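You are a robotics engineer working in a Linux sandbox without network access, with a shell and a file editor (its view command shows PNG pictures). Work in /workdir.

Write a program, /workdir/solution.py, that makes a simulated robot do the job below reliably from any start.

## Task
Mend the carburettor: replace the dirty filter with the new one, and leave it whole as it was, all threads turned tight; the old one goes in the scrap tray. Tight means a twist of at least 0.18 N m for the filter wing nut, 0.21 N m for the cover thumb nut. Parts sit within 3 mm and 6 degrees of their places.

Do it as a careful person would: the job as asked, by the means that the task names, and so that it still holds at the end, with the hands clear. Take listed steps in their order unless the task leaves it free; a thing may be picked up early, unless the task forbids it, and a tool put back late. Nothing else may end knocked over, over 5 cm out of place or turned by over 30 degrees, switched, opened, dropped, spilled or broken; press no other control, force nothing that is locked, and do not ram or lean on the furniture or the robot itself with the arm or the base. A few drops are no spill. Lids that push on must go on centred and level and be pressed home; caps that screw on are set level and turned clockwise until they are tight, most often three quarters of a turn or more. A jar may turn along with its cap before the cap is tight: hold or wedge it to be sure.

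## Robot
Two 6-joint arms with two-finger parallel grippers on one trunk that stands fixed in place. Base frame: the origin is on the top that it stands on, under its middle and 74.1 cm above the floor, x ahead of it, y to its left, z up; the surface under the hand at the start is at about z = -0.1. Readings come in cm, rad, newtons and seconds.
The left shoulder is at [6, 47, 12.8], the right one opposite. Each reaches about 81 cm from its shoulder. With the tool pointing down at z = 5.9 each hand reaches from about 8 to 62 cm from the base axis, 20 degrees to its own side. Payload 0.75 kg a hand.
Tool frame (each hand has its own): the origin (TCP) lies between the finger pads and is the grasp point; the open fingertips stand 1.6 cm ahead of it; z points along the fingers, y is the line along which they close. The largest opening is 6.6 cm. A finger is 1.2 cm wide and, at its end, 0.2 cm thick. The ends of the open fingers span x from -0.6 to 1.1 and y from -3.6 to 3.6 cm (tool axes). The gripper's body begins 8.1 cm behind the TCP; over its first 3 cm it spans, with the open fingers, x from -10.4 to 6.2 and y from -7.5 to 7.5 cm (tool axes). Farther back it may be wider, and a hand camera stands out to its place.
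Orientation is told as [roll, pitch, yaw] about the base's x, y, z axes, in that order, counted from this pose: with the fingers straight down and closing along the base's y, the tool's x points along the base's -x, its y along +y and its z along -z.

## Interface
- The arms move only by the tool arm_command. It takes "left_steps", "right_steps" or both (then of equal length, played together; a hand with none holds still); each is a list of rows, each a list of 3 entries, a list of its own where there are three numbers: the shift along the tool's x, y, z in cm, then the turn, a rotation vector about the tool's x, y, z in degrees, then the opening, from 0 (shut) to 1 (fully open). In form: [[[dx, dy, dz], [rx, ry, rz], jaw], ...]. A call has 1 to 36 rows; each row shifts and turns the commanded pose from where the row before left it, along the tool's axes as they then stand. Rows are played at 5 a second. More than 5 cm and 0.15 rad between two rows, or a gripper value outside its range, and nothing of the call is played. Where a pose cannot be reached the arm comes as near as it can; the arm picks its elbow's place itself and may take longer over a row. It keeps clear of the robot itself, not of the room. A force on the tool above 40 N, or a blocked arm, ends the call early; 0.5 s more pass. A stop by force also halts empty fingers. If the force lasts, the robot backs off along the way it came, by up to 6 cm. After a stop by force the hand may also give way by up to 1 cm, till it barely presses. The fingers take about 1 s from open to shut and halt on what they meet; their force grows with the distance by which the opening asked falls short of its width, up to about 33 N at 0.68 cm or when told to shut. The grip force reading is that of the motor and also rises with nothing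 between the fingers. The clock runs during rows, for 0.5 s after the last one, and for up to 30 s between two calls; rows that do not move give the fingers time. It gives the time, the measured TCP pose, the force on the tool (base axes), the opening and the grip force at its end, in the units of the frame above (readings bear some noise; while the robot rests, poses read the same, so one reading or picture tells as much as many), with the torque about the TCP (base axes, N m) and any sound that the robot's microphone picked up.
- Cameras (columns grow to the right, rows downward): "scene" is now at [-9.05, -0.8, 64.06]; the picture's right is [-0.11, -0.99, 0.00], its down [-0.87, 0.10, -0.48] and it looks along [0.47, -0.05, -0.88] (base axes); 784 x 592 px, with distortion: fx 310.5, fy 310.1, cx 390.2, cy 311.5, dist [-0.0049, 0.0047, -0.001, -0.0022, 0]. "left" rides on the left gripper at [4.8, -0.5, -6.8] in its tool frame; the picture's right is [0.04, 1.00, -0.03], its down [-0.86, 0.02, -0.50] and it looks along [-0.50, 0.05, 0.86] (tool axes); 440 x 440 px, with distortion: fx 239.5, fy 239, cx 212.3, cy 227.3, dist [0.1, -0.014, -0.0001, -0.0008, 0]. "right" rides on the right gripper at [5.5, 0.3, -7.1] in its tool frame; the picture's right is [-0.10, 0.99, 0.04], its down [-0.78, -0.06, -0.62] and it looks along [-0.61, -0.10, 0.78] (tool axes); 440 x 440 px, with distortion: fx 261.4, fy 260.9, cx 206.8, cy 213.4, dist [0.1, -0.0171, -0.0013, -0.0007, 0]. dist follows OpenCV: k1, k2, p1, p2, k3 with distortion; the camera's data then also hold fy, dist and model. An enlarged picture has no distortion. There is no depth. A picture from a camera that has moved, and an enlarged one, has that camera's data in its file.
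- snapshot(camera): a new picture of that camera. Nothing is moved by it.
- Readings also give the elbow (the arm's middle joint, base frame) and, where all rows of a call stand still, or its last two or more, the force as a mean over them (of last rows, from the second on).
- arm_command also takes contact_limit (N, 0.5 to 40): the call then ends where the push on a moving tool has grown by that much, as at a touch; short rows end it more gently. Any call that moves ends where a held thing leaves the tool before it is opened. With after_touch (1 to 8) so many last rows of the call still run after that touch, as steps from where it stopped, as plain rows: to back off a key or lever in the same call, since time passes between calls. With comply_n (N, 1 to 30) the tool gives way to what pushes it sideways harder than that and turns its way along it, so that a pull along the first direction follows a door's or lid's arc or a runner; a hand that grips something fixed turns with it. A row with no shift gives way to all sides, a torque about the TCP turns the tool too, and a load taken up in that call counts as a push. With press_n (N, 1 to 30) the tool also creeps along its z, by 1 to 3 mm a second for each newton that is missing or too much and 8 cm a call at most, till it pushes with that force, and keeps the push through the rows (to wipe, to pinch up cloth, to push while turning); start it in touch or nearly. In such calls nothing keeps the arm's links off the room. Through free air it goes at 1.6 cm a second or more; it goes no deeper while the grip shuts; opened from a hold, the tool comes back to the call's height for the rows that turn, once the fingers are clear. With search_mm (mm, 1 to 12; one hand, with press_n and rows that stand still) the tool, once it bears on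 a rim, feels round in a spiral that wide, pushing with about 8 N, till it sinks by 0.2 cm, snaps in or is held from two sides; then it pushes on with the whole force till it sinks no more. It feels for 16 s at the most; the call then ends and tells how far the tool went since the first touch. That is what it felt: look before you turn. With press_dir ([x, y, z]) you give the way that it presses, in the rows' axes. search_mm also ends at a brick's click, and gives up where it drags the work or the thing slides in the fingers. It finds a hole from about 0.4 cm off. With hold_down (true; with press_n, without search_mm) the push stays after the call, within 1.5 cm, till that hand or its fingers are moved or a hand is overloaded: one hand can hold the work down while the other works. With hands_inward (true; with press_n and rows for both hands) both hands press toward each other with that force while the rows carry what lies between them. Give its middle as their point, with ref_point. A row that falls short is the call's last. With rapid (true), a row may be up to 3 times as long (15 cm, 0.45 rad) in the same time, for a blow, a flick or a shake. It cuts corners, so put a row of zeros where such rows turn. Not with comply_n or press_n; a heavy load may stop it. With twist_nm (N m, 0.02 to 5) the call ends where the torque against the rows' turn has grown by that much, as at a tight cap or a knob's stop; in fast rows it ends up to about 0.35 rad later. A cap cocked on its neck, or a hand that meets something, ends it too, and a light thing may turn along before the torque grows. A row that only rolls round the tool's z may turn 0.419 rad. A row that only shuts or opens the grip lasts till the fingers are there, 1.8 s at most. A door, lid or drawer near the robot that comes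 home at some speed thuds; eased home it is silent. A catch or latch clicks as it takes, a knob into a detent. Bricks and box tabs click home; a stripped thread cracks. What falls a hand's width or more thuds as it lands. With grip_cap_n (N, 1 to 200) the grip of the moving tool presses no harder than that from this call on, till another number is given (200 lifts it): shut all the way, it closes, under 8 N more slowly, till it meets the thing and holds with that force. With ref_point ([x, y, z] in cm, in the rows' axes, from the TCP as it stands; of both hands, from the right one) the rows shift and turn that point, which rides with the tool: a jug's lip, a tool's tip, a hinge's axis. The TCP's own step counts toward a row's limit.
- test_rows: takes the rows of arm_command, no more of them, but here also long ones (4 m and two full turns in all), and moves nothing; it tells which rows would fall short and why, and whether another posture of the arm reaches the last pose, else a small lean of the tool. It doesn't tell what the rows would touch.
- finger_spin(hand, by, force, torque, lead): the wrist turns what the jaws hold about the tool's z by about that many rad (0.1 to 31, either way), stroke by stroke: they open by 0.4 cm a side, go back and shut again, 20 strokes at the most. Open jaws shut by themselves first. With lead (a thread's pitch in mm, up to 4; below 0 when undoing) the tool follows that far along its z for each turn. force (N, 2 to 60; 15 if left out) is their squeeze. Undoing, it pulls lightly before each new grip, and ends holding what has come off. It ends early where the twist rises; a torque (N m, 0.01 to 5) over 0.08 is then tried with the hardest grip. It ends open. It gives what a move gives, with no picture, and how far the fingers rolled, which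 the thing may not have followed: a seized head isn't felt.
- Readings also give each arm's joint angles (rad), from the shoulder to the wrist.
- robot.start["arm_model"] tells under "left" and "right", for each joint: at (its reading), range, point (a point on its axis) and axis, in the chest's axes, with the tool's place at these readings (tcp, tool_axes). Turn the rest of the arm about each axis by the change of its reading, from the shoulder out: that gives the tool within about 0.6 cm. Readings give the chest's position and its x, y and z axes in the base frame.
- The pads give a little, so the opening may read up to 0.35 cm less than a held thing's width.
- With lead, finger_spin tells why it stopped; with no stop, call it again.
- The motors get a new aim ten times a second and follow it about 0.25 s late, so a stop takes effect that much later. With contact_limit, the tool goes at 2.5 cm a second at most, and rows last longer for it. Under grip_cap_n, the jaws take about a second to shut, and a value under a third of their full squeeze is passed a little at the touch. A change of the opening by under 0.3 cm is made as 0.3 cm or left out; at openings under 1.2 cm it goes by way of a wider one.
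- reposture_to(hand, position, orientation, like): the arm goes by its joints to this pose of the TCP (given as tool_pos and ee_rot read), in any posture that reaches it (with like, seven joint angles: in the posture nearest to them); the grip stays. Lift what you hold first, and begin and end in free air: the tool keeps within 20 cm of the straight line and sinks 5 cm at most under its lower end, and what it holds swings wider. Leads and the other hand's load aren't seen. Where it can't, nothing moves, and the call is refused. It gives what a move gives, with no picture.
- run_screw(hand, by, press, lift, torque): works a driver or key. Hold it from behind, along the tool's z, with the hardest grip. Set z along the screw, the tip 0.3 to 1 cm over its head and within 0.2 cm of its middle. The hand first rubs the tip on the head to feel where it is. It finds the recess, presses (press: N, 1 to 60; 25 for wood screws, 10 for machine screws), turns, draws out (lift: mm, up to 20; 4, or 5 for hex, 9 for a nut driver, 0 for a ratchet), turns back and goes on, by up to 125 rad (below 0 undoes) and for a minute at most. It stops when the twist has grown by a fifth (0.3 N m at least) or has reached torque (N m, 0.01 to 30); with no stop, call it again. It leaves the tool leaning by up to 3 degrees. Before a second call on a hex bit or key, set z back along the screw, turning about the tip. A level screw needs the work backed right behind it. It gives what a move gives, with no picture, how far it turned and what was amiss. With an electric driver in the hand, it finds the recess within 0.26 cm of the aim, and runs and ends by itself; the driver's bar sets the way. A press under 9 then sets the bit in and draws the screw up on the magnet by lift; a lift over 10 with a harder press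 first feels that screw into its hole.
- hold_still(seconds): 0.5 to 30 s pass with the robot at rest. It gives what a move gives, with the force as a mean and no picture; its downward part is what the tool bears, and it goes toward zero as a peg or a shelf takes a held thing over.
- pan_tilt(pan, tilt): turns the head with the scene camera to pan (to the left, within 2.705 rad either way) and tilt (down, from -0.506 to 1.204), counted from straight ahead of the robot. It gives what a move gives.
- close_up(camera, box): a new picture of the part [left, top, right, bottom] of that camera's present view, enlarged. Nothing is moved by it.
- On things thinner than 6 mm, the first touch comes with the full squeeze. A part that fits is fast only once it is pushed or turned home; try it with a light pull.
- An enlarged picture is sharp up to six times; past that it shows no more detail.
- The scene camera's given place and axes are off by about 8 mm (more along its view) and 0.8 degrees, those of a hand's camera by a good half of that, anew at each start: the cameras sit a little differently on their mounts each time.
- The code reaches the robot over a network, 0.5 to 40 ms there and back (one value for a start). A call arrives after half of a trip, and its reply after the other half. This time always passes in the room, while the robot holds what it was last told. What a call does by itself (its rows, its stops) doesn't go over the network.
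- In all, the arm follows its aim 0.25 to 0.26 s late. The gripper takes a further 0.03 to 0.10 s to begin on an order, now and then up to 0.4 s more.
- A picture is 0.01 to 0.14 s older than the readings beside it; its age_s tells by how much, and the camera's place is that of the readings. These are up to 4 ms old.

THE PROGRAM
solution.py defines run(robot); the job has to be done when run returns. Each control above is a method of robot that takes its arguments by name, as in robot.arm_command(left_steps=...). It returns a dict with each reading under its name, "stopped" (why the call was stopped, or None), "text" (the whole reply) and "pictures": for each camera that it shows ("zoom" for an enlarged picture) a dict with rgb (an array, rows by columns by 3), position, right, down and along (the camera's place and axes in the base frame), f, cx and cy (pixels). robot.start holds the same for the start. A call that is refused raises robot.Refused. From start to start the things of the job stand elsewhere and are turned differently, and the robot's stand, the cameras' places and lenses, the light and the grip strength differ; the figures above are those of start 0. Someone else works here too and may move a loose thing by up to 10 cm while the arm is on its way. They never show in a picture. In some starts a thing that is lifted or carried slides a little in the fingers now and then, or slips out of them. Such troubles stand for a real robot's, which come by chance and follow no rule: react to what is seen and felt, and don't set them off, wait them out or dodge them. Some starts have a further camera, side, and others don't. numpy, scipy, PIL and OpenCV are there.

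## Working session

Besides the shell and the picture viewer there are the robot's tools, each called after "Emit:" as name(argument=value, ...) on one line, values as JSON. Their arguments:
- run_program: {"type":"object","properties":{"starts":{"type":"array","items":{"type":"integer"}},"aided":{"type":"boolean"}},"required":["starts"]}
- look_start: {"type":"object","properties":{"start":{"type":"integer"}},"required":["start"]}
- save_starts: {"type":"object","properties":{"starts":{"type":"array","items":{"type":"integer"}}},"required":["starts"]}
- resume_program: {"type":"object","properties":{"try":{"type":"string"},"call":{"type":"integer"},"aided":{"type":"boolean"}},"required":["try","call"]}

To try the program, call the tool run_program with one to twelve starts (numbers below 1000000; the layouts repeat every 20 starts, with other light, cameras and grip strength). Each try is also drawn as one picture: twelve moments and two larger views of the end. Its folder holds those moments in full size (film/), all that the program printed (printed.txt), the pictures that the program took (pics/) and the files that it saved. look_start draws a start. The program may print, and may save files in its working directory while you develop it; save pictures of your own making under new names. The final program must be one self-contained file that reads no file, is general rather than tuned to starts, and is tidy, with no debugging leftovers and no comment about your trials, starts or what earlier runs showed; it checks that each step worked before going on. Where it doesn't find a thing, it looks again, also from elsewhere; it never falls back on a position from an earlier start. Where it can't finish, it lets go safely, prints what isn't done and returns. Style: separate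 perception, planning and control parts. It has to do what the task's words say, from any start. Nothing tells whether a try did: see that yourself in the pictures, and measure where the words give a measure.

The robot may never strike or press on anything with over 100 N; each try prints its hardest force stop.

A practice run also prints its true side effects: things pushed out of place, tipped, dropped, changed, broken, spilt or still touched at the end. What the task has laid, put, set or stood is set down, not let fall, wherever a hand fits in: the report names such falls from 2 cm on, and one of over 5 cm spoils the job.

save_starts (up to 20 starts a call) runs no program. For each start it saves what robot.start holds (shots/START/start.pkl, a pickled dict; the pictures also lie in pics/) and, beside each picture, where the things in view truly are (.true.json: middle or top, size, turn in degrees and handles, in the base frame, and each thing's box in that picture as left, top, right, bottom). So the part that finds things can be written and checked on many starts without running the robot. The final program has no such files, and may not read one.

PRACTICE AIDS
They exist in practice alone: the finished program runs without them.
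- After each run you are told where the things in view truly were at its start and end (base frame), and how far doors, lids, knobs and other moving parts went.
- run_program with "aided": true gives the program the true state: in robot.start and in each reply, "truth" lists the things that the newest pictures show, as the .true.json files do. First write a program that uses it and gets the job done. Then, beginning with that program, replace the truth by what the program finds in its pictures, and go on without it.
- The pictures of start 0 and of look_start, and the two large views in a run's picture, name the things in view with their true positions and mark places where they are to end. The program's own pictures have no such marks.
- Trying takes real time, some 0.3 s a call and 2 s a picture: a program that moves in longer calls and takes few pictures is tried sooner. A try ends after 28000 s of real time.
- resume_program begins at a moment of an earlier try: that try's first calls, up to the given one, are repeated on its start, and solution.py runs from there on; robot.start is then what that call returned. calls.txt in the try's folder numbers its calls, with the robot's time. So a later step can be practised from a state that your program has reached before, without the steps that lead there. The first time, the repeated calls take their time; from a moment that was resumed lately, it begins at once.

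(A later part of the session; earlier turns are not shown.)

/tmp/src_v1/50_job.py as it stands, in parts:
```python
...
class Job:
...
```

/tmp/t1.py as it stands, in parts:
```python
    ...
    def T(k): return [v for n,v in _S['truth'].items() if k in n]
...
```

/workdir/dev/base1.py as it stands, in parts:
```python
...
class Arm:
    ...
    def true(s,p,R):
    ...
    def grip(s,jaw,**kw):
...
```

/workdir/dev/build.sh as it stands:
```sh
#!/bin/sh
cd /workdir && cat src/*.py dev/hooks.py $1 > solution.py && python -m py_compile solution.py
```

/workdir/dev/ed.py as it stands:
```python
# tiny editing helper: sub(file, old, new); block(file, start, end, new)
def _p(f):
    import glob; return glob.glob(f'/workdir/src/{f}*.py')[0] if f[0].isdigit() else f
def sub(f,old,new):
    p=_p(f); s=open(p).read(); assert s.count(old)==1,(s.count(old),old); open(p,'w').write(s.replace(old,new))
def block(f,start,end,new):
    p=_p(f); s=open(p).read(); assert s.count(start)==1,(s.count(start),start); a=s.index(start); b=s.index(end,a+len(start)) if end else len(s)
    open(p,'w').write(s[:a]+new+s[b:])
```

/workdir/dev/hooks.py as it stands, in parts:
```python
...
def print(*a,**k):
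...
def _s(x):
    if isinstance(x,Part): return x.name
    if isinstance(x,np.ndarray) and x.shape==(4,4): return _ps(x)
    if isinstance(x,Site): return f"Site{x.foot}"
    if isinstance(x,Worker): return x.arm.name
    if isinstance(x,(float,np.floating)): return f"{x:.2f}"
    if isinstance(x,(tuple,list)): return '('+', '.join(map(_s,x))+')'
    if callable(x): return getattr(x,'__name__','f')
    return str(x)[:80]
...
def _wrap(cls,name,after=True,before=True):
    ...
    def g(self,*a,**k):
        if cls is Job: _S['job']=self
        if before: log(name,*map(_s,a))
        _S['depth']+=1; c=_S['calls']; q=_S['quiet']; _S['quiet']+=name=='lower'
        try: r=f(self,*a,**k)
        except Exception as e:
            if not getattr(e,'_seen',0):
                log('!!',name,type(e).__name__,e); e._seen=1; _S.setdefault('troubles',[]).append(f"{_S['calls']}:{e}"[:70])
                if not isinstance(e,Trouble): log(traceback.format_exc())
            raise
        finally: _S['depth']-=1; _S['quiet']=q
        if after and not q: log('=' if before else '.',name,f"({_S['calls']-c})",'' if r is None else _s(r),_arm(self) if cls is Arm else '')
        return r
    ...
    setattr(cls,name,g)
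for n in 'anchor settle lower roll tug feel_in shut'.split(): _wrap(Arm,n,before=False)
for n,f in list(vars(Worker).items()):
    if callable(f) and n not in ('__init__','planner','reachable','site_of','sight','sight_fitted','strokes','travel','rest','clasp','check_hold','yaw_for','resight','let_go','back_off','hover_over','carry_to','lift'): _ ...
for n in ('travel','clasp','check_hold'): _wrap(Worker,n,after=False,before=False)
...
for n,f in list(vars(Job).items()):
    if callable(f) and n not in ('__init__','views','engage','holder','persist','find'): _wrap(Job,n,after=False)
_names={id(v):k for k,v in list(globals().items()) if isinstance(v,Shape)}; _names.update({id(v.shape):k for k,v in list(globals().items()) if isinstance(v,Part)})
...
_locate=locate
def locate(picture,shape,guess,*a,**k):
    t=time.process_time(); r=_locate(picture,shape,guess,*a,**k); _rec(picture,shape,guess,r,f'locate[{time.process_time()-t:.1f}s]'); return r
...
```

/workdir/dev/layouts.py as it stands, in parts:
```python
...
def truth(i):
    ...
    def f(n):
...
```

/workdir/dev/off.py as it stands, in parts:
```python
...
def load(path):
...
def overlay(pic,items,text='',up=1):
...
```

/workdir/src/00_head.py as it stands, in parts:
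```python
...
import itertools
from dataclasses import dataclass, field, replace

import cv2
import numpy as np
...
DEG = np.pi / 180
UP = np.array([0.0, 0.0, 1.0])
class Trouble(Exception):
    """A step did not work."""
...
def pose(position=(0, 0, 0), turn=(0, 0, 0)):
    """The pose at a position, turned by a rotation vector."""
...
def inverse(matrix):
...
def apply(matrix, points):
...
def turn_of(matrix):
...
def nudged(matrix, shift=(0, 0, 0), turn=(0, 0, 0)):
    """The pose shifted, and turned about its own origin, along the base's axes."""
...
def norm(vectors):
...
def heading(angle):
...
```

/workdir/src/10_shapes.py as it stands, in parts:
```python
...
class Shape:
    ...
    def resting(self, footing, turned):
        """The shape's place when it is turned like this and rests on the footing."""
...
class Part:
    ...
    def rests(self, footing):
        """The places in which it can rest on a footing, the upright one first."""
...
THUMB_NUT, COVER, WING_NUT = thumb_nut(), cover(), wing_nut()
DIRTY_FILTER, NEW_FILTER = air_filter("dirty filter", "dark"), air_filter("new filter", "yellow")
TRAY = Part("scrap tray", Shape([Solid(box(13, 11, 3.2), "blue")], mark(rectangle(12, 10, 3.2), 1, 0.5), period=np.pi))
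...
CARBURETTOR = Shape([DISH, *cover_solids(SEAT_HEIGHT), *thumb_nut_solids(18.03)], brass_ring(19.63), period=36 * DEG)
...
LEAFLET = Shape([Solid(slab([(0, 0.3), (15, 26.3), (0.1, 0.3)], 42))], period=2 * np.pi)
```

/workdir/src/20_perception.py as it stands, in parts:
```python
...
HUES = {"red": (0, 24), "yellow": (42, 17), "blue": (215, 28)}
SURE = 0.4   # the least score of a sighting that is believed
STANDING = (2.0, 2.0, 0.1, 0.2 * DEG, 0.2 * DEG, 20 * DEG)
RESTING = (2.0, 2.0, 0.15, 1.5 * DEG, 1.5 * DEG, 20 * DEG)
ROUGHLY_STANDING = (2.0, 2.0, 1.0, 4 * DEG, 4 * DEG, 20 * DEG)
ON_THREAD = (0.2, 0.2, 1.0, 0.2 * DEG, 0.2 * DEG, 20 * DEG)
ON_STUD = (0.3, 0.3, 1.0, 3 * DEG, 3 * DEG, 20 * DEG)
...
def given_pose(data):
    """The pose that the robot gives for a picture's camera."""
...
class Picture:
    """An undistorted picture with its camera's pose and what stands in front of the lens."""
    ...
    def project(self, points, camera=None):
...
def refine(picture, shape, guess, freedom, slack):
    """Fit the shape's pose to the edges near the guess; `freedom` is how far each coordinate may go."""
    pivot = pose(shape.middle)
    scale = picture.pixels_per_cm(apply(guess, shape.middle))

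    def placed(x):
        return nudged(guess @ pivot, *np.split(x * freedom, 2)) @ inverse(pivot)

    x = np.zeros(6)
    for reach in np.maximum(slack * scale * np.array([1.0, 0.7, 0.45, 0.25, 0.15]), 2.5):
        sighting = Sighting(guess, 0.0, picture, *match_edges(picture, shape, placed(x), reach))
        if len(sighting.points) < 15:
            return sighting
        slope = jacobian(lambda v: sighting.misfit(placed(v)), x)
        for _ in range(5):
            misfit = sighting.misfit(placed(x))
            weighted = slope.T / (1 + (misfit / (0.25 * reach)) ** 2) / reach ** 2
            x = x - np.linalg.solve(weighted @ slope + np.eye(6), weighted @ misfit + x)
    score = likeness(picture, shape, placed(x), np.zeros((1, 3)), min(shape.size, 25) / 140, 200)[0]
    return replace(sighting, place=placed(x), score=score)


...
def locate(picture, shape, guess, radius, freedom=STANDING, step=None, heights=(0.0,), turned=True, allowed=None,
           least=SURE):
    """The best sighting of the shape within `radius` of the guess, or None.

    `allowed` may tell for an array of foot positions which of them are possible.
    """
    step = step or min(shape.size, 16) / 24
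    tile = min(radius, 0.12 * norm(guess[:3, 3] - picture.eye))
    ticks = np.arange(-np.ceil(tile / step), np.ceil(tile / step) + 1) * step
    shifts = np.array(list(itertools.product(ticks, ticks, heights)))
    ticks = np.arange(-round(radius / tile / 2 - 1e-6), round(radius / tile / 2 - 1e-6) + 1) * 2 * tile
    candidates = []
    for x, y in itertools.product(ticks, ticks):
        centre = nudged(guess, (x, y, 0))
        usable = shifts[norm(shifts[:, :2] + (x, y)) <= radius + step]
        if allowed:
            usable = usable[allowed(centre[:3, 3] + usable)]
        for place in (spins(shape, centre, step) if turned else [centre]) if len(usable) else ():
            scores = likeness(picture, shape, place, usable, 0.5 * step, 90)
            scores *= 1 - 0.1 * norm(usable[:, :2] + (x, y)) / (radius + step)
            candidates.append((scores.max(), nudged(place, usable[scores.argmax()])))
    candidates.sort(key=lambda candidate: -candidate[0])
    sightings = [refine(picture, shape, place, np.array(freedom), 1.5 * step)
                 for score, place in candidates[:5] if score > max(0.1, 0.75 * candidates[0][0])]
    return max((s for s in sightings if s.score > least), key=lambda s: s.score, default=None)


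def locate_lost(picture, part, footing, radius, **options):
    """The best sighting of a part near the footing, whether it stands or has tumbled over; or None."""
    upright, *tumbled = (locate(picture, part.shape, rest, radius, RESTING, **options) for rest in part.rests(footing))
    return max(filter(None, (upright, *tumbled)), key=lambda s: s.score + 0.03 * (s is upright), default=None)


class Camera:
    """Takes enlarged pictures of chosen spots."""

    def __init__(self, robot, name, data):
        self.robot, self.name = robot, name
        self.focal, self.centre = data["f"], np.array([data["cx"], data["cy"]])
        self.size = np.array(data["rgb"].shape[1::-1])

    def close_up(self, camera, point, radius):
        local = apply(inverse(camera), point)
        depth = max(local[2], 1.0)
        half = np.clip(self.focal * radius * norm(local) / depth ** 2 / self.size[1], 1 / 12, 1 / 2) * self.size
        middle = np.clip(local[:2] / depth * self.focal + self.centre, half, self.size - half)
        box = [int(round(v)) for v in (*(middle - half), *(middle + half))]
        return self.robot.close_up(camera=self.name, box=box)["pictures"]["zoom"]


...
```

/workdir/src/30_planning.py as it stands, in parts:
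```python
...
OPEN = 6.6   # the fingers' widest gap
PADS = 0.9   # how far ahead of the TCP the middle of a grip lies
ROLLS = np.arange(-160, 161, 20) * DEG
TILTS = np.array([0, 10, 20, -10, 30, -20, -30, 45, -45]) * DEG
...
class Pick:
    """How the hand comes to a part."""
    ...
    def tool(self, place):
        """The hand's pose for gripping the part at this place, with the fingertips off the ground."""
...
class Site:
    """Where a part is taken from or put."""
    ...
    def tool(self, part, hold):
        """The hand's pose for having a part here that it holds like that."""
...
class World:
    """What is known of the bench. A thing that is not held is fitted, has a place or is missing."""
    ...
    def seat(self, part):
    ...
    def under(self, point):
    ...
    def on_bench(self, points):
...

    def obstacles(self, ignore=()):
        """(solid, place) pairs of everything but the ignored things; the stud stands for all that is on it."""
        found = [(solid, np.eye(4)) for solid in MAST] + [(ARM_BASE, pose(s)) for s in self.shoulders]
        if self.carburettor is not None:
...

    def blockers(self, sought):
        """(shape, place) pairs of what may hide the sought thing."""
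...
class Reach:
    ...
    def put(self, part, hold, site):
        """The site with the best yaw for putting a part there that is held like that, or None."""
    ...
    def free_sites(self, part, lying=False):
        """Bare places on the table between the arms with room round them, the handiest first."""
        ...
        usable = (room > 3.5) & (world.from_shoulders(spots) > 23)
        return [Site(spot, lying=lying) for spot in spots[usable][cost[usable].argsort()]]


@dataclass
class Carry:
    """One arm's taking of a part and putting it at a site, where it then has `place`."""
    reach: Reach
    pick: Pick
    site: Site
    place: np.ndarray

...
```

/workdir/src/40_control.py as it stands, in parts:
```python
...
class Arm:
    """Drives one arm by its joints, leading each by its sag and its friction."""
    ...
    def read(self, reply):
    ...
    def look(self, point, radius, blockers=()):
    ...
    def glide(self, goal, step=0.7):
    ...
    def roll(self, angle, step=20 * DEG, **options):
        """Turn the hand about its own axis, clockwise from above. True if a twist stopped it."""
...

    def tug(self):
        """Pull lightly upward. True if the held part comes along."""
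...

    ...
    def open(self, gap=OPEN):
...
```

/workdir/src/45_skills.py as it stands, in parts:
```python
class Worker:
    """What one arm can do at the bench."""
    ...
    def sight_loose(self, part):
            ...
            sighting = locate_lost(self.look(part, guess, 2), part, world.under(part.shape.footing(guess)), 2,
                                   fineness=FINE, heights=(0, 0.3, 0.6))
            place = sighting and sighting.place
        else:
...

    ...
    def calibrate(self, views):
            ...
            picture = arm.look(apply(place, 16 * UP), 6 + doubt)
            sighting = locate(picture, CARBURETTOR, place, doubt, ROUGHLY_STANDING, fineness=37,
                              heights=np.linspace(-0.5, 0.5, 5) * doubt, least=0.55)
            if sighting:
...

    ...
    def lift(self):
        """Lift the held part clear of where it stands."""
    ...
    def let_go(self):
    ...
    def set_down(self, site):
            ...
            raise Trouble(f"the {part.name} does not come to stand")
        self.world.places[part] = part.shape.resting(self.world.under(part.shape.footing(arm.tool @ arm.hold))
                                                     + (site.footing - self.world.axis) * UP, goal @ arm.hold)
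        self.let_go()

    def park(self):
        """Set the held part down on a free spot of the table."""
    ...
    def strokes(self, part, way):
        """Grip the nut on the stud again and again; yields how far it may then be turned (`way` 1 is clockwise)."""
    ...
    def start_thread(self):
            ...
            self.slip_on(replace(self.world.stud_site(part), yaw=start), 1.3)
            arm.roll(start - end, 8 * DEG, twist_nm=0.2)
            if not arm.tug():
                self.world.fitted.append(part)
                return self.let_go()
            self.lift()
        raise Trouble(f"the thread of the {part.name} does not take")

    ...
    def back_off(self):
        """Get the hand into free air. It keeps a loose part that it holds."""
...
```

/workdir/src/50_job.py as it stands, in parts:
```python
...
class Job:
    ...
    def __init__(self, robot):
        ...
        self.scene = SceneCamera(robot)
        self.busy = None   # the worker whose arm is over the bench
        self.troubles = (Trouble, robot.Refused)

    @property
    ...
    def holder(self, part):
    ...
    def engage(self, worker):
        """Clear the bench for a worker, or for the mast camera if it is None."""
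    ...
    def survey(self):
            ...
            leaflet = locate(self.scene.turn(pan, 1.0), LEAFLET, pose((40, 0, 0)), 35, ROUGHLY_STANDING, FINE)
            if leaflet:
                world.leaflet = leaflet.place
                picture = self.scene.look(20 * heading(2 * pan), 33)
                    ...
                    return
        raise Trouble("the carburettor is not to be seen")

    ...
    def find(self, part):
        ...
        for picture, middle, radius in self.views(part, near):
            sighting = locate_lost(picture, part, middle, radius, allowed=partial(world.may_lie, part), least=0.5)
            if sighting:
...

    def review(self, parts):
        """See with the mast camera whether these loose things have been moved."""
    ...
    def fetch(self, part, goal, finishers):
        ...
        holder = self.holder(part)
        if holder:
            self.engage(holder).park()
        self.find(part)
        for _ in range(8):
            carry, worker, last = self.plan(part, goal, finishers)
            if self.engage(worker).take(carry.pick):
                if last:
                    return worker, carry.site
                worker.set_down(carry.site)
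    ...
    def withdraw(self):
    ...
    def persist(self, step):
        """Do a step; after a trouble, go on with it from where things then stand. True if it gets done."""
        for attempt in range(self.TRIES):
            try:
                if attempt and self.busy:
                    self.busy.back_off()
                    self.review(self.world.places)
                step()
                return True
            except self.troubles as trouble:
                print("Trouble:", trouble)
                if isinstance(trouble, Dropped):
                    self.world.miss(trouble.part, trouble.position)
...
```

```bash
cd /workdir && cat > /tmp/e3.py <<'EOF'
exec(open('/workdir/dev/ed.py').read())
sub('00','from dataclasses import dataclass, field, replace\n','from dataclasses import dataclass, field, replace\nfrom functools import partial\n')
sub('20','min(shape.size, 25) / 140','shape.size / 140')
sub('20','SURE = 0.4   # the least score of a sighting that is believed\n','SURE = 0.4              # the least score of a sighting that is believed\nCOARSE, FINE = 24, 40   # steps of a search along the size of the sought thing\n\n# How far a fit may shift and turn a thing along the base\'s axes.\n')
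block('20','def locate(picture','    tile = min','''def locate(picture, shape, guess, radius, freedom=STANDING, fineness=COARSE, heights=(0.0,), turned=True, allowed=None,
           least=SURE):
    """The best sighting of the shape within `radius` of the guess, or None.

    `allowed` may tell for an array of foot positions which of them are possible.
    """
    step = shape.size / fineness
''')
sub('30','ROLLS = np.arange','BENCH = np.array([20.0, 0.0, 0.0])   # the middle of the table before the robot\nROLLS = np.arange')
sub('30','''    def obstacles(self, ignore=()):''','''    def tiles(self, near, radius):
        """The middles of discs that cover the bench, the nearest first."""
        steps = 1.35 * radius * np.array(sorted(itertools.product(range(-5, 6), range(-5, 6), [0]), key=norm))
        others = near + steps[1:]
        return [near, *others[self.on_bench(others) & (norm(others - BENCH) < 45)]]

    def obstacles(self, ignore=()):''')
sub('30','''        return [Site(spot, lying=lying) for spot in spots[usable][cost[usable].argsort()]]
''','''        return [Site(spot, lying=lying) for spot in spots[usable][cost[usable].argsort()]]

    def parking(self, part, hold):
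        """The handiest free site for a part that is held like that."""
        for free in self.free_sites(part) + self.free_sites(part, lying=True):
            site = self.put(part, hold, free)
            if site:
                return site
        raise Trouble(f"no free spot for the {part.name}")
''')
sub('40','''    def tug(self):''','''    def wind_up(self, twist, end):
        """Turn on in small steps until this twist is read or the wrist is at `end`. Returns the greatest twist."""
        peak = self.twist
        for _ in range(30):
            if peak > twist or self.joints[5] > end:
                break
            self.roll(2 * DEG)
            peak = max(peak, self.twist)
        return peak

    def tug(self):''')
sub('45','fineness=37,\n                              heights=','FINE,\n                              heights=')
block('45','        self.world.places[part] = part.shape.resting(','        self.let_go()','''        self.world.places[part] = nudged(goal @ arm.hold, (arm.tool - goal)[:3, 3] * (1, 1, 0))
''')
sub('45','''            arm.roll(start - end, 8 * DEG, twist_nm=0.2)
            if not arm.tug():
                self.world.fitted.append(part)
                return''','''            self.world.fitted.append(part)
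            arm.roll(start - end, 8 * DEG, twist_nm=0.2)
            if not arm.tug():
                return''')
sub('50','''        if holder:
            self.engage(holder).park()
        self.find(part)
        for _''','''        if holder:
            self.engage(holder)
            site = None if goal.on_stud else holder.reach.put(part, holder.arm.hold, goal)
            if site:
                return holder, site
            holder.park()
        self.find(part)
        for _''')
sub('50','''        self.busy = None   # the worker whose arm is over the bench
''','''        self.busy = None     # the worker whose arm is over the bench
        self.upset = False   # whether a trouble has broken off its work
''')
sub('50','''        for attempt in range(self.TRIES):
            try:
                if attempt and self.busy:
                    self.busy.back_off()
                    self.review(self.world.places)
                step()
                return True
            except self.troubles as trouble:
                print("Trouble:", trouble)
''','''        for _ in range(self.TRIES):
            try:
                if self.upset and self.busy:
                    self.busy.back_off()
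                    self.review(self.world.places)
                self.upset = False
                step()
                return True
            except self.troubles as trouble:
                print("Trouble:", trouble)
                self.upset = True
''')
sub('dev/hooks.py','''    if isinstance(x,Site): return f"Site{x.foot}"
''','''    if isinstance(x,Site): return f"Site{x.footing}{' lying'*x.lying} y{x.yaw/DEG:.0f}"
    if isinstance(x,Pick): return f"Pick({x.part.name} w{x.grip.width} y{x.yaw/DEG:.0f} t{x.tilt/DEG:.0f})"
''')
sub('dev/hooks.py',"'anchor settle lower roll tug feel_in shut'","'anchor settle lower roll wind_up tug feel_in shut'")
sub('dev/hooks.py',"_S['quiet']+=name=='lower'","_S['quiet']+=name in ('lower','wind_up')")
sub('dev/hooks.py',"('__init__','planner','reachable','site_of','sight','sight_fitted','strokes','travel','rest','clasp','check_hold','yaw_for','resight','let_go','back_off','hover_over','carry_to','lift')","('__init__','look','sight','sight_fitted','sight_loose','seek_on_stud','inspect','strokes','travel','rest','clasp','check_hold','let_go','carry_to','lift')")
sub('dev/hooks.py',"('__init__','views','engage','holder','persist','find')","('__init__','views','engage','holder','persist','find','plan')")
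EOF
python /tmp/e3.py && sh dev/build.sh && python - <<'EOF'
import pickle,glob
d=pickle.load(open('/workdir/runs/022_start114/data.pkl','rb'))
print(type(d)); 
def show(x,dep=0):
    if isinstance(x,dict): return {k:show(v,dep+1) for k,v in x.items()} if dep<1 else list(x)
    if isinstance(x,(list,tuple)): return [show(v,dep+1) for v in x[:6]]
    return str(x)[:80]
print(show(d))
EOF
ls dev; ls shots | tr '\n' ' '
```

```text
<class 'dict'>
{'wide': ['rgb', 'f', 'cx', 'cy', 'position', 'right', 'down', 'along', 'q'], 'near': ['rgb', 'f', 'cx', 'cy', 'position', 'right', 'down', 'along', 'q'], 'truth': ['new filter', 'filter cover', 'cover thumb nut', 'leaflet']}
base0.py
base1.py
build.sh
cal0.pkl
cal20.pkl
cal40.pkl
calib1.py
calib2.py
ed.py
fitdims.py
fric.py
fric2.py
hooks.py
layouts.py
lg.sh
mont.py
off.py
plays.py
plotfr.py
resume.py
show.py
t_stud.py
tr.py
0 1 10 11 12 13 14 15 16 17 18 19 2 20 21 22 23 24 25 26 27 28 29 3 30 31 32 33 34 35 36 37 38 39 4 5 6 7 8 9 
```

```bash
cd /workdir && cat dev/layouts.py | head -30; nproc; python - <<'EOF'
import json,pickle
print(json.dumps(json.load(open('/workdir/shots/14/pics/000_scene.true.json')))[:1500])
print(pickle.load(open('/workdir/runs/022_start114/data.pkl','rb'))['truth'])
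EOF
ls runs | grep -E "^02[12]" | tr '\n' ' '
```

```text
import json,numpy as np,pickle,glob
def truth(i):
    d={}
    for k in (i%20,i%20+20):
        for f in glob.glob(f'/workdir/shots/{k}/pics/*.true.json'):
            for x in json.load(open(f))['things']:
                if 'centre' in x: d.setdefault(x['name'],x)
    return d
if __name__=='__main__':
  for i in range(20):
    d=truth(i)
    s=pickle.load(open(f'shots/{i}/start.pkl','rb'))
    def f(n):
        if n not in d: return n+' none'
        c=np.array(d[n]['centre']); return f"({c[0]:5.1f},{c[1]:5.1f}) L{np.hypot(c[0]-6,c[1]-47):3.0f} R{np.hypot(c[0]-6,c[1]+47):3.0f}"
    l=d.get('leaflet')
    print(f'{i:2d}','carb',f('filter cover'),'| new',f('new filter'),'| tray',f('scrap tray'),d.get('scrap tray',{}).get('yaw'),'| leaf',l and (l['centre'][:2],l['yaw']),len(s['pictures']),round(d['filter cover']['foot_top_z'][0]-8.8,1))
2
{"time_s": 0.0, "things": [{"name": "new filter", "centre": [27.3, 16.9, 2.1], "size": [5.6, 5.6, 5.8], "yaw": -161.0, "tilt": 0, "foot_top_z": [-0.8, 5.0], "box": [244, 303, 268, 320]}, {"name": "filter cover", "centre": [18.8, 12.0, 12.6], "size": [8.6, 8.6, 9.2], "yaw": -88.0, "tilt": 0, "foot_top_z": [8.0, 17.2], "box": [242, 305, 302, 367]}, {"name": "cover thumb nut", "centre": [18.8, 12.0, 18.1], "size": [3.2, 3.2, 1.6], "yaw": 53.0, "tilt": 0, "foot_top_z": [17.3, 18.9], "box": [252, 307, 274, 329]}, {"name": "scrap tray", "top": [12.8, -16.4, -0.4], "size": [12.0, 10.0], "yaw": -91.0}, {"name": "leaflet", "centre": [43.9, 24.7, 12.5], "size": [42.0, 19.3, 26.5], "yaw": -96.0, "tilt": 0, "foot_top_z": [-0.8, 25.7], "box": [85, 157, 325, 306]}]}
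{'new filter': {'name': 'new filter', 'centre': [27.3, 16.9, 2.1], 'size': [5.6, 5.6, 5.8], 'yaw': -161.0, 'tilt': 0, 'foot_top_z': [-0.8, 5.0]}, 'filter cover': {'name': 'filter cover', 'centre': [18.8, 12.0, 12.6], 'size': [8.6, 8.6, 9.2], 'yaw': -88.0, 'tilt': 0, 'foot_top_z': [8.0, 17.2]}, 'cover thumb nut': {'name': 'cover thumb nut', 'centre': [18.8, 12.0, 18.1], 'size': [3.2, 3.2, 1.6], 'yaw': 53.0, 'tilt': 0, 'foot_top_z': [17.3, 18.9]}, 'leaflet': {'name': 'leaflet', 'centre': [43.9, 24.7, 12.5], 'size': [42.0, 19.3, 26.5], 'yaw': -96.0, 'tilt': 0, 'foot_top_z': [-0.8, 25.7]}}
021_start100 021_start101 021_start102 021_start103 021_start104 021_start105 021_start106 021_start107 021_start108 021_start109 022_start110 022_start111 022_start112 022_start113 022_start114 022_start115 022_start116 022_start117 022_start118 022_start119 
```

```bash
cd /workdir && cat > dev/t_scene.py <<'EOF'
exec(open('/workdir/dev/off.py').read())
from layouts import truth
out={}
for i in range(20):
    d=pickle.load(open(glob.glob(f'/workdir/runs/02[12]_start{100+i}/data.pkl')[0],'rb')); T=truth(i)
    P=lambda k,b=():Picture(d[k],given_pose(d[k]),b)
    w=World([np.array([6,47,12.8]),np.array([6,-47,12.8])]); t=time.process_time()
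    l=locate(P('wide'),LEAFLET,pose((40,0,0)),35,ROUGHLY_STANDING,FINE); w.leaflet=l.place
    c=locate(P('near'),CARBURETTOR,pose(BENCH),35,allowed=w.before_leaflet); w.carburettor=c.place; w.fitted=[DIRTY_FILTER,WING_NUT,COVER,THUMB_NUT]
    s=f"{i} leaf {l.score:.2f} {apply(l.place,(9.6,0,0))[:2]-T['leaflet']['centre'][:2]} carb {c.score:.2f} {c.place[:2,3]-T['filter cover']['centre'][:2]}"
    for p in (TRAY,NEW_FILTER):
        r=locate_lost(P('near',w.blockers(p)),p,w.under(BENCH),42,allowed=partial(w.may_lie,p),least=0.5)
        s+=f" {p.name} "+(f"{r.score:.2f} {r.place[:3,3]} {r.place[2,2]:.2f}" if r else 'none')
        if r: w.places[p]=r.place
    print(s,f'{time.process_time()-t:.0f}s',flush=True)
    out[i]=dict(leaflet=w.leaflet,carb=w.carburettor,tray=w.places[TRAY],new=w.places.get(NEW_FILTER))
pickle.dump(out,open('/workdir/dev/worlds.pkl','wb'))
EOF
timeout 550 python dev/t_scene.py
```

```text
0 leaf 0.73 [ 1.4  -0.16] carb 0.75 [ 2.01 -0.09] scrap tray 0.71 [ 25.19 -23.51   0.01] 1.00 new filter 0.79 [19.09  1.7   0.03] 1.00 43s
1 leaf 0.89 [-0.24  0.87] carb 0.68 [-0.29  0.71] scrap tray 0.59 [ 26.06 -14.58  -0.07] 1.00 new filter 0.66 [31.78 -1.85 -0.03] 1.00 45s
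2 leaf 0.99 [0.03 1.07] carb 0.72 [-0.07  0.63] scrap tray 0.78 [ 21.98 -14.22  -0.06] 1.00 new filter 0.61 [29.92 -1.05 -0.02] 1.00 45s
3 leaf 0.91 [0.45 0.73] carb 0.61 [-0.28  0.06] scrap tray 0.55 [ 32.95 -10.98  -0.05] 1.00 new filter 0.82 [20.54  6.67 -0.05] 1.00 44s
4 leaf 0.89 [0.48 0.2 ] carb 0.67 [0.24 0.09] scrap tray 0.65 [ 26.12 -19.05  -0.07] 1.00 new filter 0.80 [33.68 -0.9  -0.01] 1.00 46s
5 leaf 0.98 [-0.32  1.63] carb 0.80 [0.02 1.25] scrap tray 0.69 [ 21.15 -19.79   0.05] 1.00 new filter 0.66 [30.73 -7.22 -0.01] 1.00 45s
6 leaf 0.82 [-0.68 -0.47] carb 0.48 [-0.89 -1.39] scrap tray 0.56 [ 18.46 -17.05  -0.04] 1.00 new filter 0.64 [31.9  -7.32 -0.05] 1.00 41s
7 leaf 0.99 [-0.27  1.41] carb 0.74 [-0.39  1.14] scrap tray 0.59 [ 27.25 -16.77  -0.03] 1.00 new filter 0.78 [24.    4.41 -0.03] 1.00 46sTraceback (most recent call last):
  File "/workdir/dev/t_scene.py", line 10, in <module>
    s=f"{i} leaf {l.score:.2f} {apply(l.place,(9.6,0,0))[:2]-T['leaflet']['centre'][:2]} carb {c.score:.2f} {c.place[:2,3]-T['filter cover']['centre'][:2]}"
                                                             ~^^^^^^^^^^^
KeyError: 'leaflet'
```

```bash
cd /workdir && cat > /tmp/e4.py <<'EOF'
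exec(open('/workdir/dev/ed.py').read())
block('20','def locate_lost(','class Camera:','''def locate_lost(picture, part, footing, radius, enough=1.0, **options):
    """The best sighting of a part near the footing, whether it stands or has tumbled over; or None.

    The search ends at the first way of resting that scores `enough`.
    """
    best = None
    for rest in part.rests(footing):
        sighting = locate(picture, part.shape, rest, radius, RESTING, **options)
        if sighting and (best is None or sighting.score > best.score + 0.02):
            best = sighting
        if best and best.score >= enough:
            break
    return best


''')
sub('50','locate_lost(picture, part, middle, radius, allowed','locate_lost(picture, part, middle, radius, 0.58, allowed')
sub('dev/t_scene.py',"{apply(l.place,(9.6,0,0))[:2]-T['leaflet']['centre'][:2]}","{apply(l.place,(9.6,0,0))[:2]-T['leaflet']['centre'][:2] if 'leaflet' in T else l.place[:2,3]}")
sub('dev/t_scene.py',"42,allowed","42,.58,allowed")
EOF
python /tmp/e4.py; timeout 570 python dev/t_scene.py
```

```text
0 leaf 0.73 [ 1.4  -0.16] carb 0.75 [ 2.01 -0.09] scrap tray 0.71 [ 25.19 -23.51   0.01] 1.00 new filter 0.79 [19.09  1.7   0.03] 1.00 12s
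1 leaf 0.89 [-0.24  0.87] carb 0.68 [-0.29  0.71] scrap tray 0.59 [ 26.06 -14.58  -0.07] 1.00 new filter 0.66 [31.78 -1.85 -0.03] 1.00 12s
2 leaf 0.99 [0.03 1.07] carb 0.72 [-0.07  0.63] scrap tray 0.78 [ 21.98 -14.22  -0.06] 1.00 new filter 0.61 [29.92 -1.05 -0.02] 1.00 12s
3 leaf 0.91 [0.45 0.73] carb 0.61 [-0.28  0.06] scrap tray 0.55 [ 32.95 -10.98  -0.05] 1.00 new filter 0.82 [20.54  6.67 -0.05] 1.00 13s
4 leaf 0.89 [0.48 0.2 ] carb 0.67 [0.24 0.09] scrap tray 0.65 [ 26.12 -19.05  -0.07] 1.00 new filter 0.80 [33.68 -0.9  -0.01] 1.00 13s
5 leaf 0.98 [-0.32  1.63] carb 0.80 [0.02 1.25] scrap tray 0.69 [ 21.15 -19.79   0.05] 1.00 new filter 0.66 [30.73 -7.22 -0.01] 1.00 14s
6 leaf 0.82 [-0.68 -0.47] carb 0.48 [-0.89 -1.39] scrap tray 0.56 [ 18.46 -17.05  -0.04] 1.00 new filter 0.64 [31.9  -7.32 -0.05] 1.00 13s
7 leaf 0.99 [-0.27  1.41] carb 0.74 [-0.39  1.14] scrap tray 0.59 [ 27.25 -16.77  -0.03] 1.00 new filter 0.78 [24.    4.41 -0.03] 1.00 13s
8 leaf 0.92 [45.5   5.93] carb 0.79 [-0.93 -0.78] scrap tray 0.62 [ 17.49 -30.91   0.02] 1.00 new filter 0.76 [ 35.8  -25.9   -0.04] 1.00 12s
9 leaf 0.98 [-0.79 -0.45] carb 0.74 [-0.71 -0.06] scrap tray 0.74 [ 14.85 -19.02  -0.1 ] 1.00 new filter 0.70 [29.06 -7.13 -0.05] 1.00 12s
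10 leaf 0.98 [-0.36 -0.12] carb 0.68 [-0.65 -0.32] scrap tray 0.70 [14.7  -8.2   0.02] 1.00 new filter none 42s
11 leaf 0.98 [-1.1  -1.27] carb 0.72 [-1.37 -0.99] scrap tray 0.67 [ 36.89 -12.46  -0.05] 1.00 new filter 0.79 [16.85  6.77 -0.04] 1.00 14s
12 leaf 0.99 [0.1  1.46] carb 0.61 [-0.48  0.46] scrap tray 0.58 [  4.22 -23.58  -0.05] 1.00 new filter 0.77 [ 2.74 14.04 -0.06] 1.00 11s
13 leaf 0.98 [-1.14  0.53] carb 0.70 [-1.47  0.18] scrap tray 0.73 [ 11.77 -22.74  -0.03] 1.00 new filter 0.67 [25.14 -4.68 -0.04] 1.00 12s
14 leaf 0.98 [0.42 0.99] carb 0.75 [0.47 0.84] scrap tray 0.74 [ 13.66 -14.98   0.  ] 1.00 new filter none 43s
15 leaf 0.89 [0.21 0.62] carb 0.73 [0.03 0.5 ] scrap tray 0.70 [ 27.12 -15.87  -0.06] 1.00 new filter 0.80 [31.97 -4.51 -0.02] 1.00 14s
16 leaf 0.99 [-0.34 -0.6 ] carb 0.69 [-0.76 -0.67] scrap tray 0.64 [ 18.01 -19.32  -0.02] 1.00 new filter 0.85 [19.13  5.23 -0.05] 1.00 13s
17 leaf 0.91 [29.9  10.88] carb 0.73 [-0.42 -0.2 ] scrap tray 0.71 [ 13.65 -29.14  -0.05] 1.00 new filter 0.68 [ 35.53 -17.45   0.  ] 1.00 11s
18 leaf 0.93 [-1.53  0.24] carb 0.64 [-2.19 -0.54] scrap tray 0.68 [ 26.04 -17.85  -0.03] 1.00 new filter 0.74 [34.8   0.42 -0.04] 1.00 13s
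19 leaf 0.98 [1.05 0.91] carb 0.70 [0.42 0.42] scrap tray 0.64 [ 17.46 -21.02  -0.02] 1.00 new filter 0.82 [20.07 -2.76 -0.05] 1.00 13s
```

```bash
cd /workdir && python - <<'EOF'
exec(open('/workdir/dev/off.py').read())
ims=[]
for i in (6,10,3):
    d=pickle.load(open(glob.glob(f'/workdir/runs/02[12]_start{100+i}/data.pkl')[0],'rb'))
    W=pickle.load(open('dev/worlds.pkl','rb'))[i]
    p=Picture(d['near'],given_pose(d['near']))
    im=overlay(p,[(CARBURETTOR,W['carb'])],up=2); u=(p.project(apply(W['carb'],(0,0,12)))*2).astype(int)
    ims.append(cv2.getRectSubPix(im,(500,500),tuple(map(float,u))))
cv2.imwrite('/tmp/m.png',np.hstack(ims))
EOF
python dev/layouts.py | cut -c1-120
```

```text
 0 carb ( 30.7,  7.7) L 46 R 60 | new ( 17.5,  2.0) L 46 R 50 | tray ( 23.3,-22.6) L 72 R 30 -91.0 | leaf ([47.5, 7.2], 
 1 carb ( 27.9, 12.6) L 41 R 63 | new ( 32.0, -2.8) L 56 R 51 | tray ( 25.8,-15.4) L 65 R 37 -65.0 | leaf ([49.1, 25.4],
 2 carb ( 18.1,  6.9) L 42 R 55 | new ( 29.7, -1.9) L 54 R 51 | tray ( 21.4,-15.1) L 64 R 35 180.0 | leaf ([48.8, 12.1],
 3 carb ( 30.2, 13.1) L 42 R 65 | new ( 20.4,  6.4) L 43 R 55 | tray ( 32.5,-11.8) L 64 R 44 -171.0 | leaf ([53.0, 1.7],
 4 carb ( 32.7, 11.5) L 44 R 64 | new ( 33.1, -1.1) L 55 R 53 | tray ( 25.2,-19.3) L 69 R 34 -85.0 | leaf ([56.1, 19.6],
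 5 carb ( 28.4,  9.1) L 44 R 60 | new ( 30.7, -8.7) L 61 R 46 | tray ( 20.7,-21.4) L 70 R 30 -95.0 | leaf ([60.2, 0.6], 
 6 carb ( 22.9, 12.0) L 39 R 61 | new ( 32.5, -6.6) L 60 R 48 | tray ( 18.4,-17.0) L 65 R 32 -94.0 | leaf ([49.9, 3.2], 
 7 carb ( 29.1, 12.2) L 42 R 64 | new ( 24.2,  3.3) L 47 R 53 | tray ( 27.5,-18.4) L 69 R 36 -79.0 | leaf ([56.8, 2.7], 
 8 carb ( 29.7, -1.1) L 54 R 52 | new ( 37.3,-25.4) L 79 R 38 | tray ( 18.4,-30.8) L 79 R 20 -106.0 | leaf None 4 -0.3
 9 carb ( 24.6, 12.0) L 40 R 62 | new ( 30.1, -7.1) L 59 R 47 | tray ( 15.8,-19.3) L 67 R 29 -102.0 | leaf ([53.6, 8.5],
10 carb ( 20.6,  7.1) L 42 R 56 | new ( 31.0,  4.5) L 49 R 57 | tray ( 14.9, -8.4) L 56 R 40 109.0 | leaf ([49.0, -1.2],
11 carb ( 29.2, 11.8) L 42 R 63 | new ( 18.1,  7.8) L 41 R 56 | tray ( 38.1,-11.5) L 67 R 48 63.0 | leaf ([57.5, 19.6], 
12 carb ( 11.5,  5.3) L 42 R 53 | new (  3.0, 13.8) L 33 R 61 | tray (  3.7,-25.0) L 72 R 22 -90.0 | leaf ([37.9, 4.6], 
13 carb ( 22.2,  8.0) L 42 R 57 | new ( 26.7, -5.1) L 56 R 47 | tray ( 12.9,-23.5) L 71 R 24 -104.0 | leaf ([50.3, 10.4]
14 carb ( 18.8, 12.0) L 37 R 60 | new ( 27.3, 16.9) L 37 R 67 | tray scrap tray none None | leaf ([43.9, 24.7], -96.0) 3
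15 carb ( 31.4, 12.7) L 43 R 65 | new ( 31.8, -5.3) L 58 R 49 | tray ( 26.9,-16.8) L 67 R 37 -101.0 | leaf ([54.3, 22.9]
16 carb ( 29.1, 10.8) L 43 R 62 | new ( 19.6,  5.6) L 44 R 54 | tray ( 18.4,-19.5) L 68 R 30 -100.0 | leaf ([54.9, -3.1]
17 carb ( 21.4,  1.9) L 48 R 51 | new ( 35.5,-17.2) L 71 R 42 | tray ( 13.5,-28.6) L 76 R 20 -104.0 | leaf None 3 -0.1
18 carb ( 32.1, 12.5) L 43 R 65 | new ( 36.8,  0.6) L 56 R 57 | tray ( 27.5,-17.9) L 68 R 36 -93.0 | leaf ([60.4, 11.3],
19 carb ( 24.0,  9.4) L 42 R 59 | new ( 19.4, -3.6) L 52 R 45 | tray ( 16.3,-22.4) L 70 R 27 -105.0 | leaf ([52.0, 0.4],
```

View /tmp/m.png

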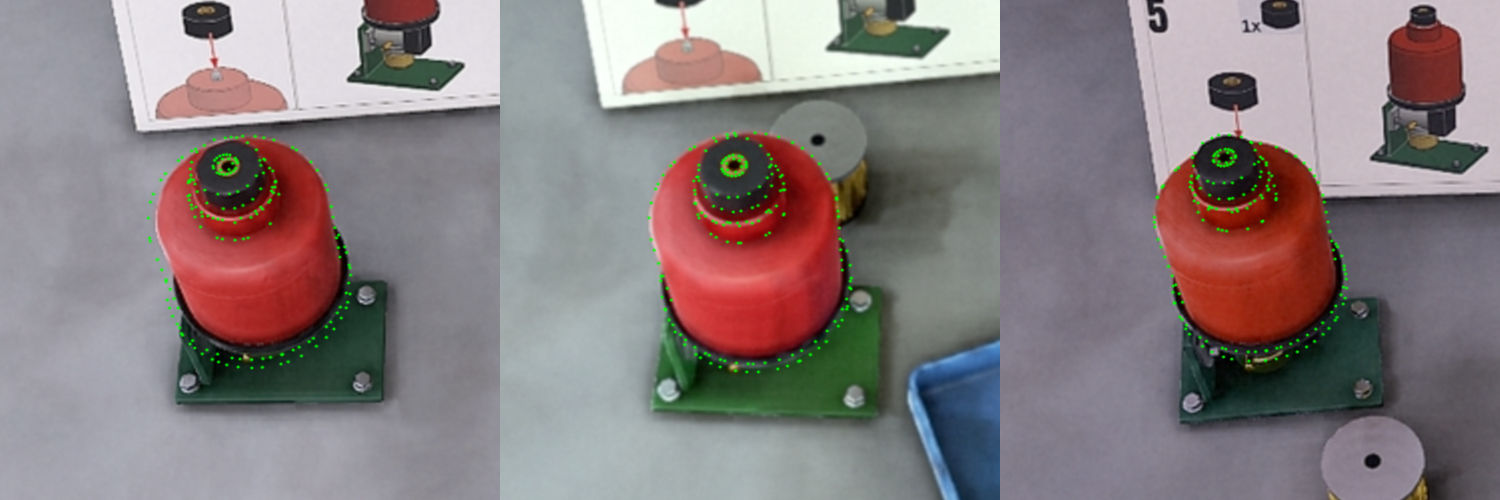

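```bash
cd /workdir && python - <<'EOF'
exec(open('/workdir/dev/off.py').read())
from layouts import truth
Ws=pickle.load(open('dev/worlds.pkl','rb'))
for i in range(20):
    d=pickle.load(open(glob.glob(f'/workdir/runs/02[12]_start{100+i}/data.pkl')[0],'rb')); T=truth(i)
    p=Picture(d['near'],given_pose(d['near'])); w=World([]); w.leaflet=Ws[i]['leaflet']; t=time.process_time()
    c=locate(p,CARBURETTOR,pose(BENCH),35,(2,2,3,.2*DEG,.2*DEG,20*DEG),heights=(-2.5,0,2),allowed=w.before_leaflet)
    a=p.camera[:3,2]; f=c.place[:3,3]; tc=np.array(T['filter cover']['centre'][:2])
    print(i,f'{c.score:.2f} z {f[2]:.1f}',f[:2]-tc,(f-a*f[2]/a[2])[:2]-tc,Ws[i]['carb'][:2,3]-tc,f'{time.process_time()-t:.0f}s')
EOF
```

```text
0 0.72 z 0.4 [ 1.72 -0.17] [ 1.96 -0.17] [ 2.01 -0.09] 3s
1 0.74 z -1.3 [0.72 1.09] [-0.11  1.09] [-0.29  0.71] 3s
2 0.75 z -1.5 [0.91 0.83] [-0.05  0.83] [-0.07  0.63] 3s
3 0.68 z -1.2 [0.76 0.42] [-0.04  0.41] [-0.28  0.06] 3s
4 0.79 z -1.5 [1.63 0.49] [0.66 0.49] [0.24 0.09] 3s
5 0.80 z -0.7 [0.66 1.4 ] [0.2 1.4] [0.02 1.25] 3s
6 0.75 z -3.7 [ 1.54 -0.71] [-0.84 -0.71] [-0.89 -1.39] 2s
7 0.76 z -2.8 [1.95 1.97] [0.15 1.97] [-0.39  1.14] 3s
8 0.78 z -2.4 [ 1.07 -0.96] [-0.46 -0.96] [-0.93 -0.78] 3s
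9 0.79 z -1.5 [0.36 0.28] [-0.62  0.28] [-0.71 -0.06] 3s
10 0.77 z -1.9 [ 0.57 -0.07] [-0.66 -0.07] [-0.65 -0.32] 3s
11 0.76 z -2.7 [ 0.8  -0.28] [-0.95 -0.28] [-1.37 -0.99] 3s
12 0.76 z -3.0 [0.77 0.83] [-1.12  0.84] [-0.48  0.46] 2s
13 0.79 z -2.0 [-0.27  0.5 ] [-1.53  0.5 ] [-1.47  0.18] 3s
14 0.73 z -3.1 [2.42 1.73] [0.46 1.73] [0.47 0.84] 3s
15 0.79 z -1.6 [1.44 0.93] [0.4  0.93] [0.03 0.5 ] 3s
16 0.78 z -1.9 [ 0.81 -0.27] [-0.44 -0.27] [-0.76 -0.67] 3s
17 0.76 z -2.6 [ 1.34 -0.05] [-0.32 -0.05] [-0.42 -0.2 ] 2s
18 0.79 z -1.9 [-0.61 -0.09] [-1.8  -0.09] [-2.19 -0.54] 3s
19 0.79 z -2.1 [1.99 0.86] [0.62 0.86] [0.42 0.42] 3s
```

```bash
cd /workdir && cat > /tmp/e5.py <<'EOF'
exec(open('/workdir/dev/ed.py').read())
block('50','            if leaflet:\n','        raise Trouble("the carburettor is not','''            if not leaflet:
                continue
            world.leaflet = leaflet.place
            picture = self.scene.look(20 * heading(2 * pan), 33)
            sighting = locate(picture, CARBURETTOR, pose(BENCH), 35, UPRIGHT, heights=(-2.5, 0, 2),
                              allowed=world.before_leaflet)
            if sighting:
                along = picture.camera[:3, 2]
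                world.carburettor = nudged(sighting.place, -along * sighting.place[2, 3] / along[2])
                world.fitted = [DIRTY_FILTER, WING_NUT, COVER, THUMB_NUT]
                return
''')
sub('20','RESTING = (2.0','UPRIGHT = (2.0, 2.0, 3.0, 0.2 * DEG, 0.2 * DEG, 20 * DEG)\nRESTING = (2.0')
EOF
python /tmp/e5.py; cat > dev/t_plan.py <<'EOF'
# kinematic dry run of the whole job on all layouts, with optional disturbances
exec(open('/workdir/dev/off.py').read())
from layouts import truth
Ws=pickle.load(open('/workdir/dev/worlds.pkl','rb'))
class FakeRobot:
    class Refused(Exception): pass
    start=pickle.load(open('/workdir/shots/0/start.pkl','rb'))
LOG=[]
def play(self,aims,*a,**k):
    if len(aims): self.aim=aims[-1]; self.joints=self.aim.copy()
    return False
Arm.play=play; Arm.sag=staticmethod(lambda q:np.zeros(6)); Arm.SLIDING_LEAD=np.zeros(6); Arm.anchor=lambda s:None; Arm.settle=lambda *a,**k:None
def lower(self,goal,*a):
    self.glide(goal); e=inverse(goal)@self.tool
    if norm(e[:3,3])>.05 or norm(turn_of(e))>.01: LOG.append(f'[lean {norm(turn_of(e))/DEG:.0f} off {norm(e[:3,3]):.1f}]')
    return True
Arm.lower=lower
def op(self,gap=OPEN): self.part=None; self.gap=gap
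Arm.open=op
def clasp(self,pick,place):
    a=self.arm; a.glide(pick.tool(place)); a.gap=pick.grip.width; a.part,a.hold=pick.part,inverse(a.tool)@place
    LOG.append(f"{a.name[0]}:{pick.part.name[:3]}{'' if pick.grip.firm else '*'}{pick.tilt/DEG:.0f}")
Worker.clasp=clasp; Worker.check_hold=lambda s:None
Worker.sight_loose=lambda s,p:s.world.places[p]; Worker.sight_fitted=lambda s,p:s.world.seat(p)
def unscrew(s,p):
    for a in s.strokes(p,-1): s.arm.roll(a); LOG.append(f'({a/DEG:.0f})'); return s.lift()
Worker.unscrew=unscrew; Arm.tug=lambda s:False; Worker.tighten=lambda s,p:None; Job.review=lambda s,p:s.engage(None)
def make(i):
    j=Job(FakeRobot); w=j.world; T=truth(i); z=T['filter cover']['centre'][2]-13.4
    for k in j.workers: k.rest()
    w.carburettor=pose((*T['filter cover']['centre'][:2],z)); w.leaflet=Ws[i]['leaflet']; w.fitted=[DIRTY_FILTER,WING_NUT,COVER,THUMB_NUT]
    w.places[TRAY]=nudged(Ws[i]['tray'],z*UP); w.places[NEW_FILTER]=pose((*T['new filter']['centre'][:2],z))
    j.workers.sort(key=lambda k:norm(k.arm.kinematics.shoulder-w.axis)); return j
if __name__=='__main__':
  for i in range(20):
    j=make(i); LOG.clear(); t=time.process_time()
    try:
        for n,s in j.steps()[4:]: s()
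        j.withdraw()
    except Trouble as e: LOG.append(f'FAIL {n}: {e}')
    print(i,*LOG,f'{time.process_time()-t:.0f}s',flush=True)
EOF
timeout 570 python dev/t_plan.py
```

```text
0 l:thu0 (-320) l:cov0 l:win0 (-260) r:dir30 l:new0 l:win0 l:cov0 l:thu0 1s
1 l:thu0 (-320) l:cov0 l:win0 (-260) l:dir20 l:new0 l:win0 l:cov0 l:thu0 1s
2 l:thu0 (-320) l:cov0 l:win0 (-244) l:dir20 l:new0 l:win0 l:cov0 l:thu0 1s
3 l:thu0 (-320) l:cov0 l:win0 (-263) l:dir20 l:new0 l:win0 l:cov0 l:thu0 1s
4 l:thu0 (-320) l:cov0 l:win0 (-264) l:dir45 l:new0 l:win0 l:cov0 l:thu0 1s
5 l:thu0 (-320) l:cov0 l:win0 (-258) l:dir30 l:new10 l:win0 l:cov0 l:thu0 1s
6 l:thu0 (-320) l:cov0 l:win0 (-253) l:dir30 l:new10 l:win0 l:cov0 l:thu0 1s
7 l:thu0 (-320) l:cov0 l:win0 (-261) l:dir30 l:new0 l:win0 l:cov0 l:thu0 1s
8 r:thu0 (-320) r:cov10 r:win0 (-200) r:dir10 r:new10 r:win0 r:cov10 r:thu0 1s
9 l:thu0 (-320) l:cov0 l:win0 (-255) l:dir30 l:new10 l:win0 l:cov0 l:thu0 1s
10 l:thu0 (-320) l:cov0 l:win0 (-248) l:dir0 l:new0 l:win0 l:cov0 l:thu0 1s
11 l:thu0 (-320) l:cov0 l:win0 (-261) l:dir30 l:new0 l:win0 l:cov0 l:thu0 1s
12 l:thu0 (-320) l:cov0 l:win0 (-235) r:dir10 l:new0 l:win0 l:cov0 l:thu0 1s
13 l:thu0 (-320) l:cov0 l:win0 (-250) r:dir20 l:new0 l:win0 l:cov0 l:thu0 1s
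14 l:thu0 (-320) l:cov0 l:win0 (-248) l:dir20 l:new0 l:win0 l:cov0 l:thu0 1s
15 l:thu0 (-320) l:cov0 l:win0 (-264) l:dir30 l:new10 l:win0 l:cov0 l:thu0 1s
16 l:thu0 (-320) l:cov0 l:win0 (-260) l:dir30 l:new0 l:win0 l:cov0 l:thu0 1s
17 l:thu0 (-320) l:cov0 l:win0 (-246) r:dir10 r:new10 l:new0 l:win0 l:cov0 l:thu0 1s
18 l:thu0 (-320) l:cov0 l:win0 (-265) l:dir30 l:new0 l:win0 l:cov0 l:thu0 1s
19 l:thu0 (-320) l:cov0 l:win0 (-253) l:dir30 l:new0 l:win0 l:cov0 l:thu0 1s
```

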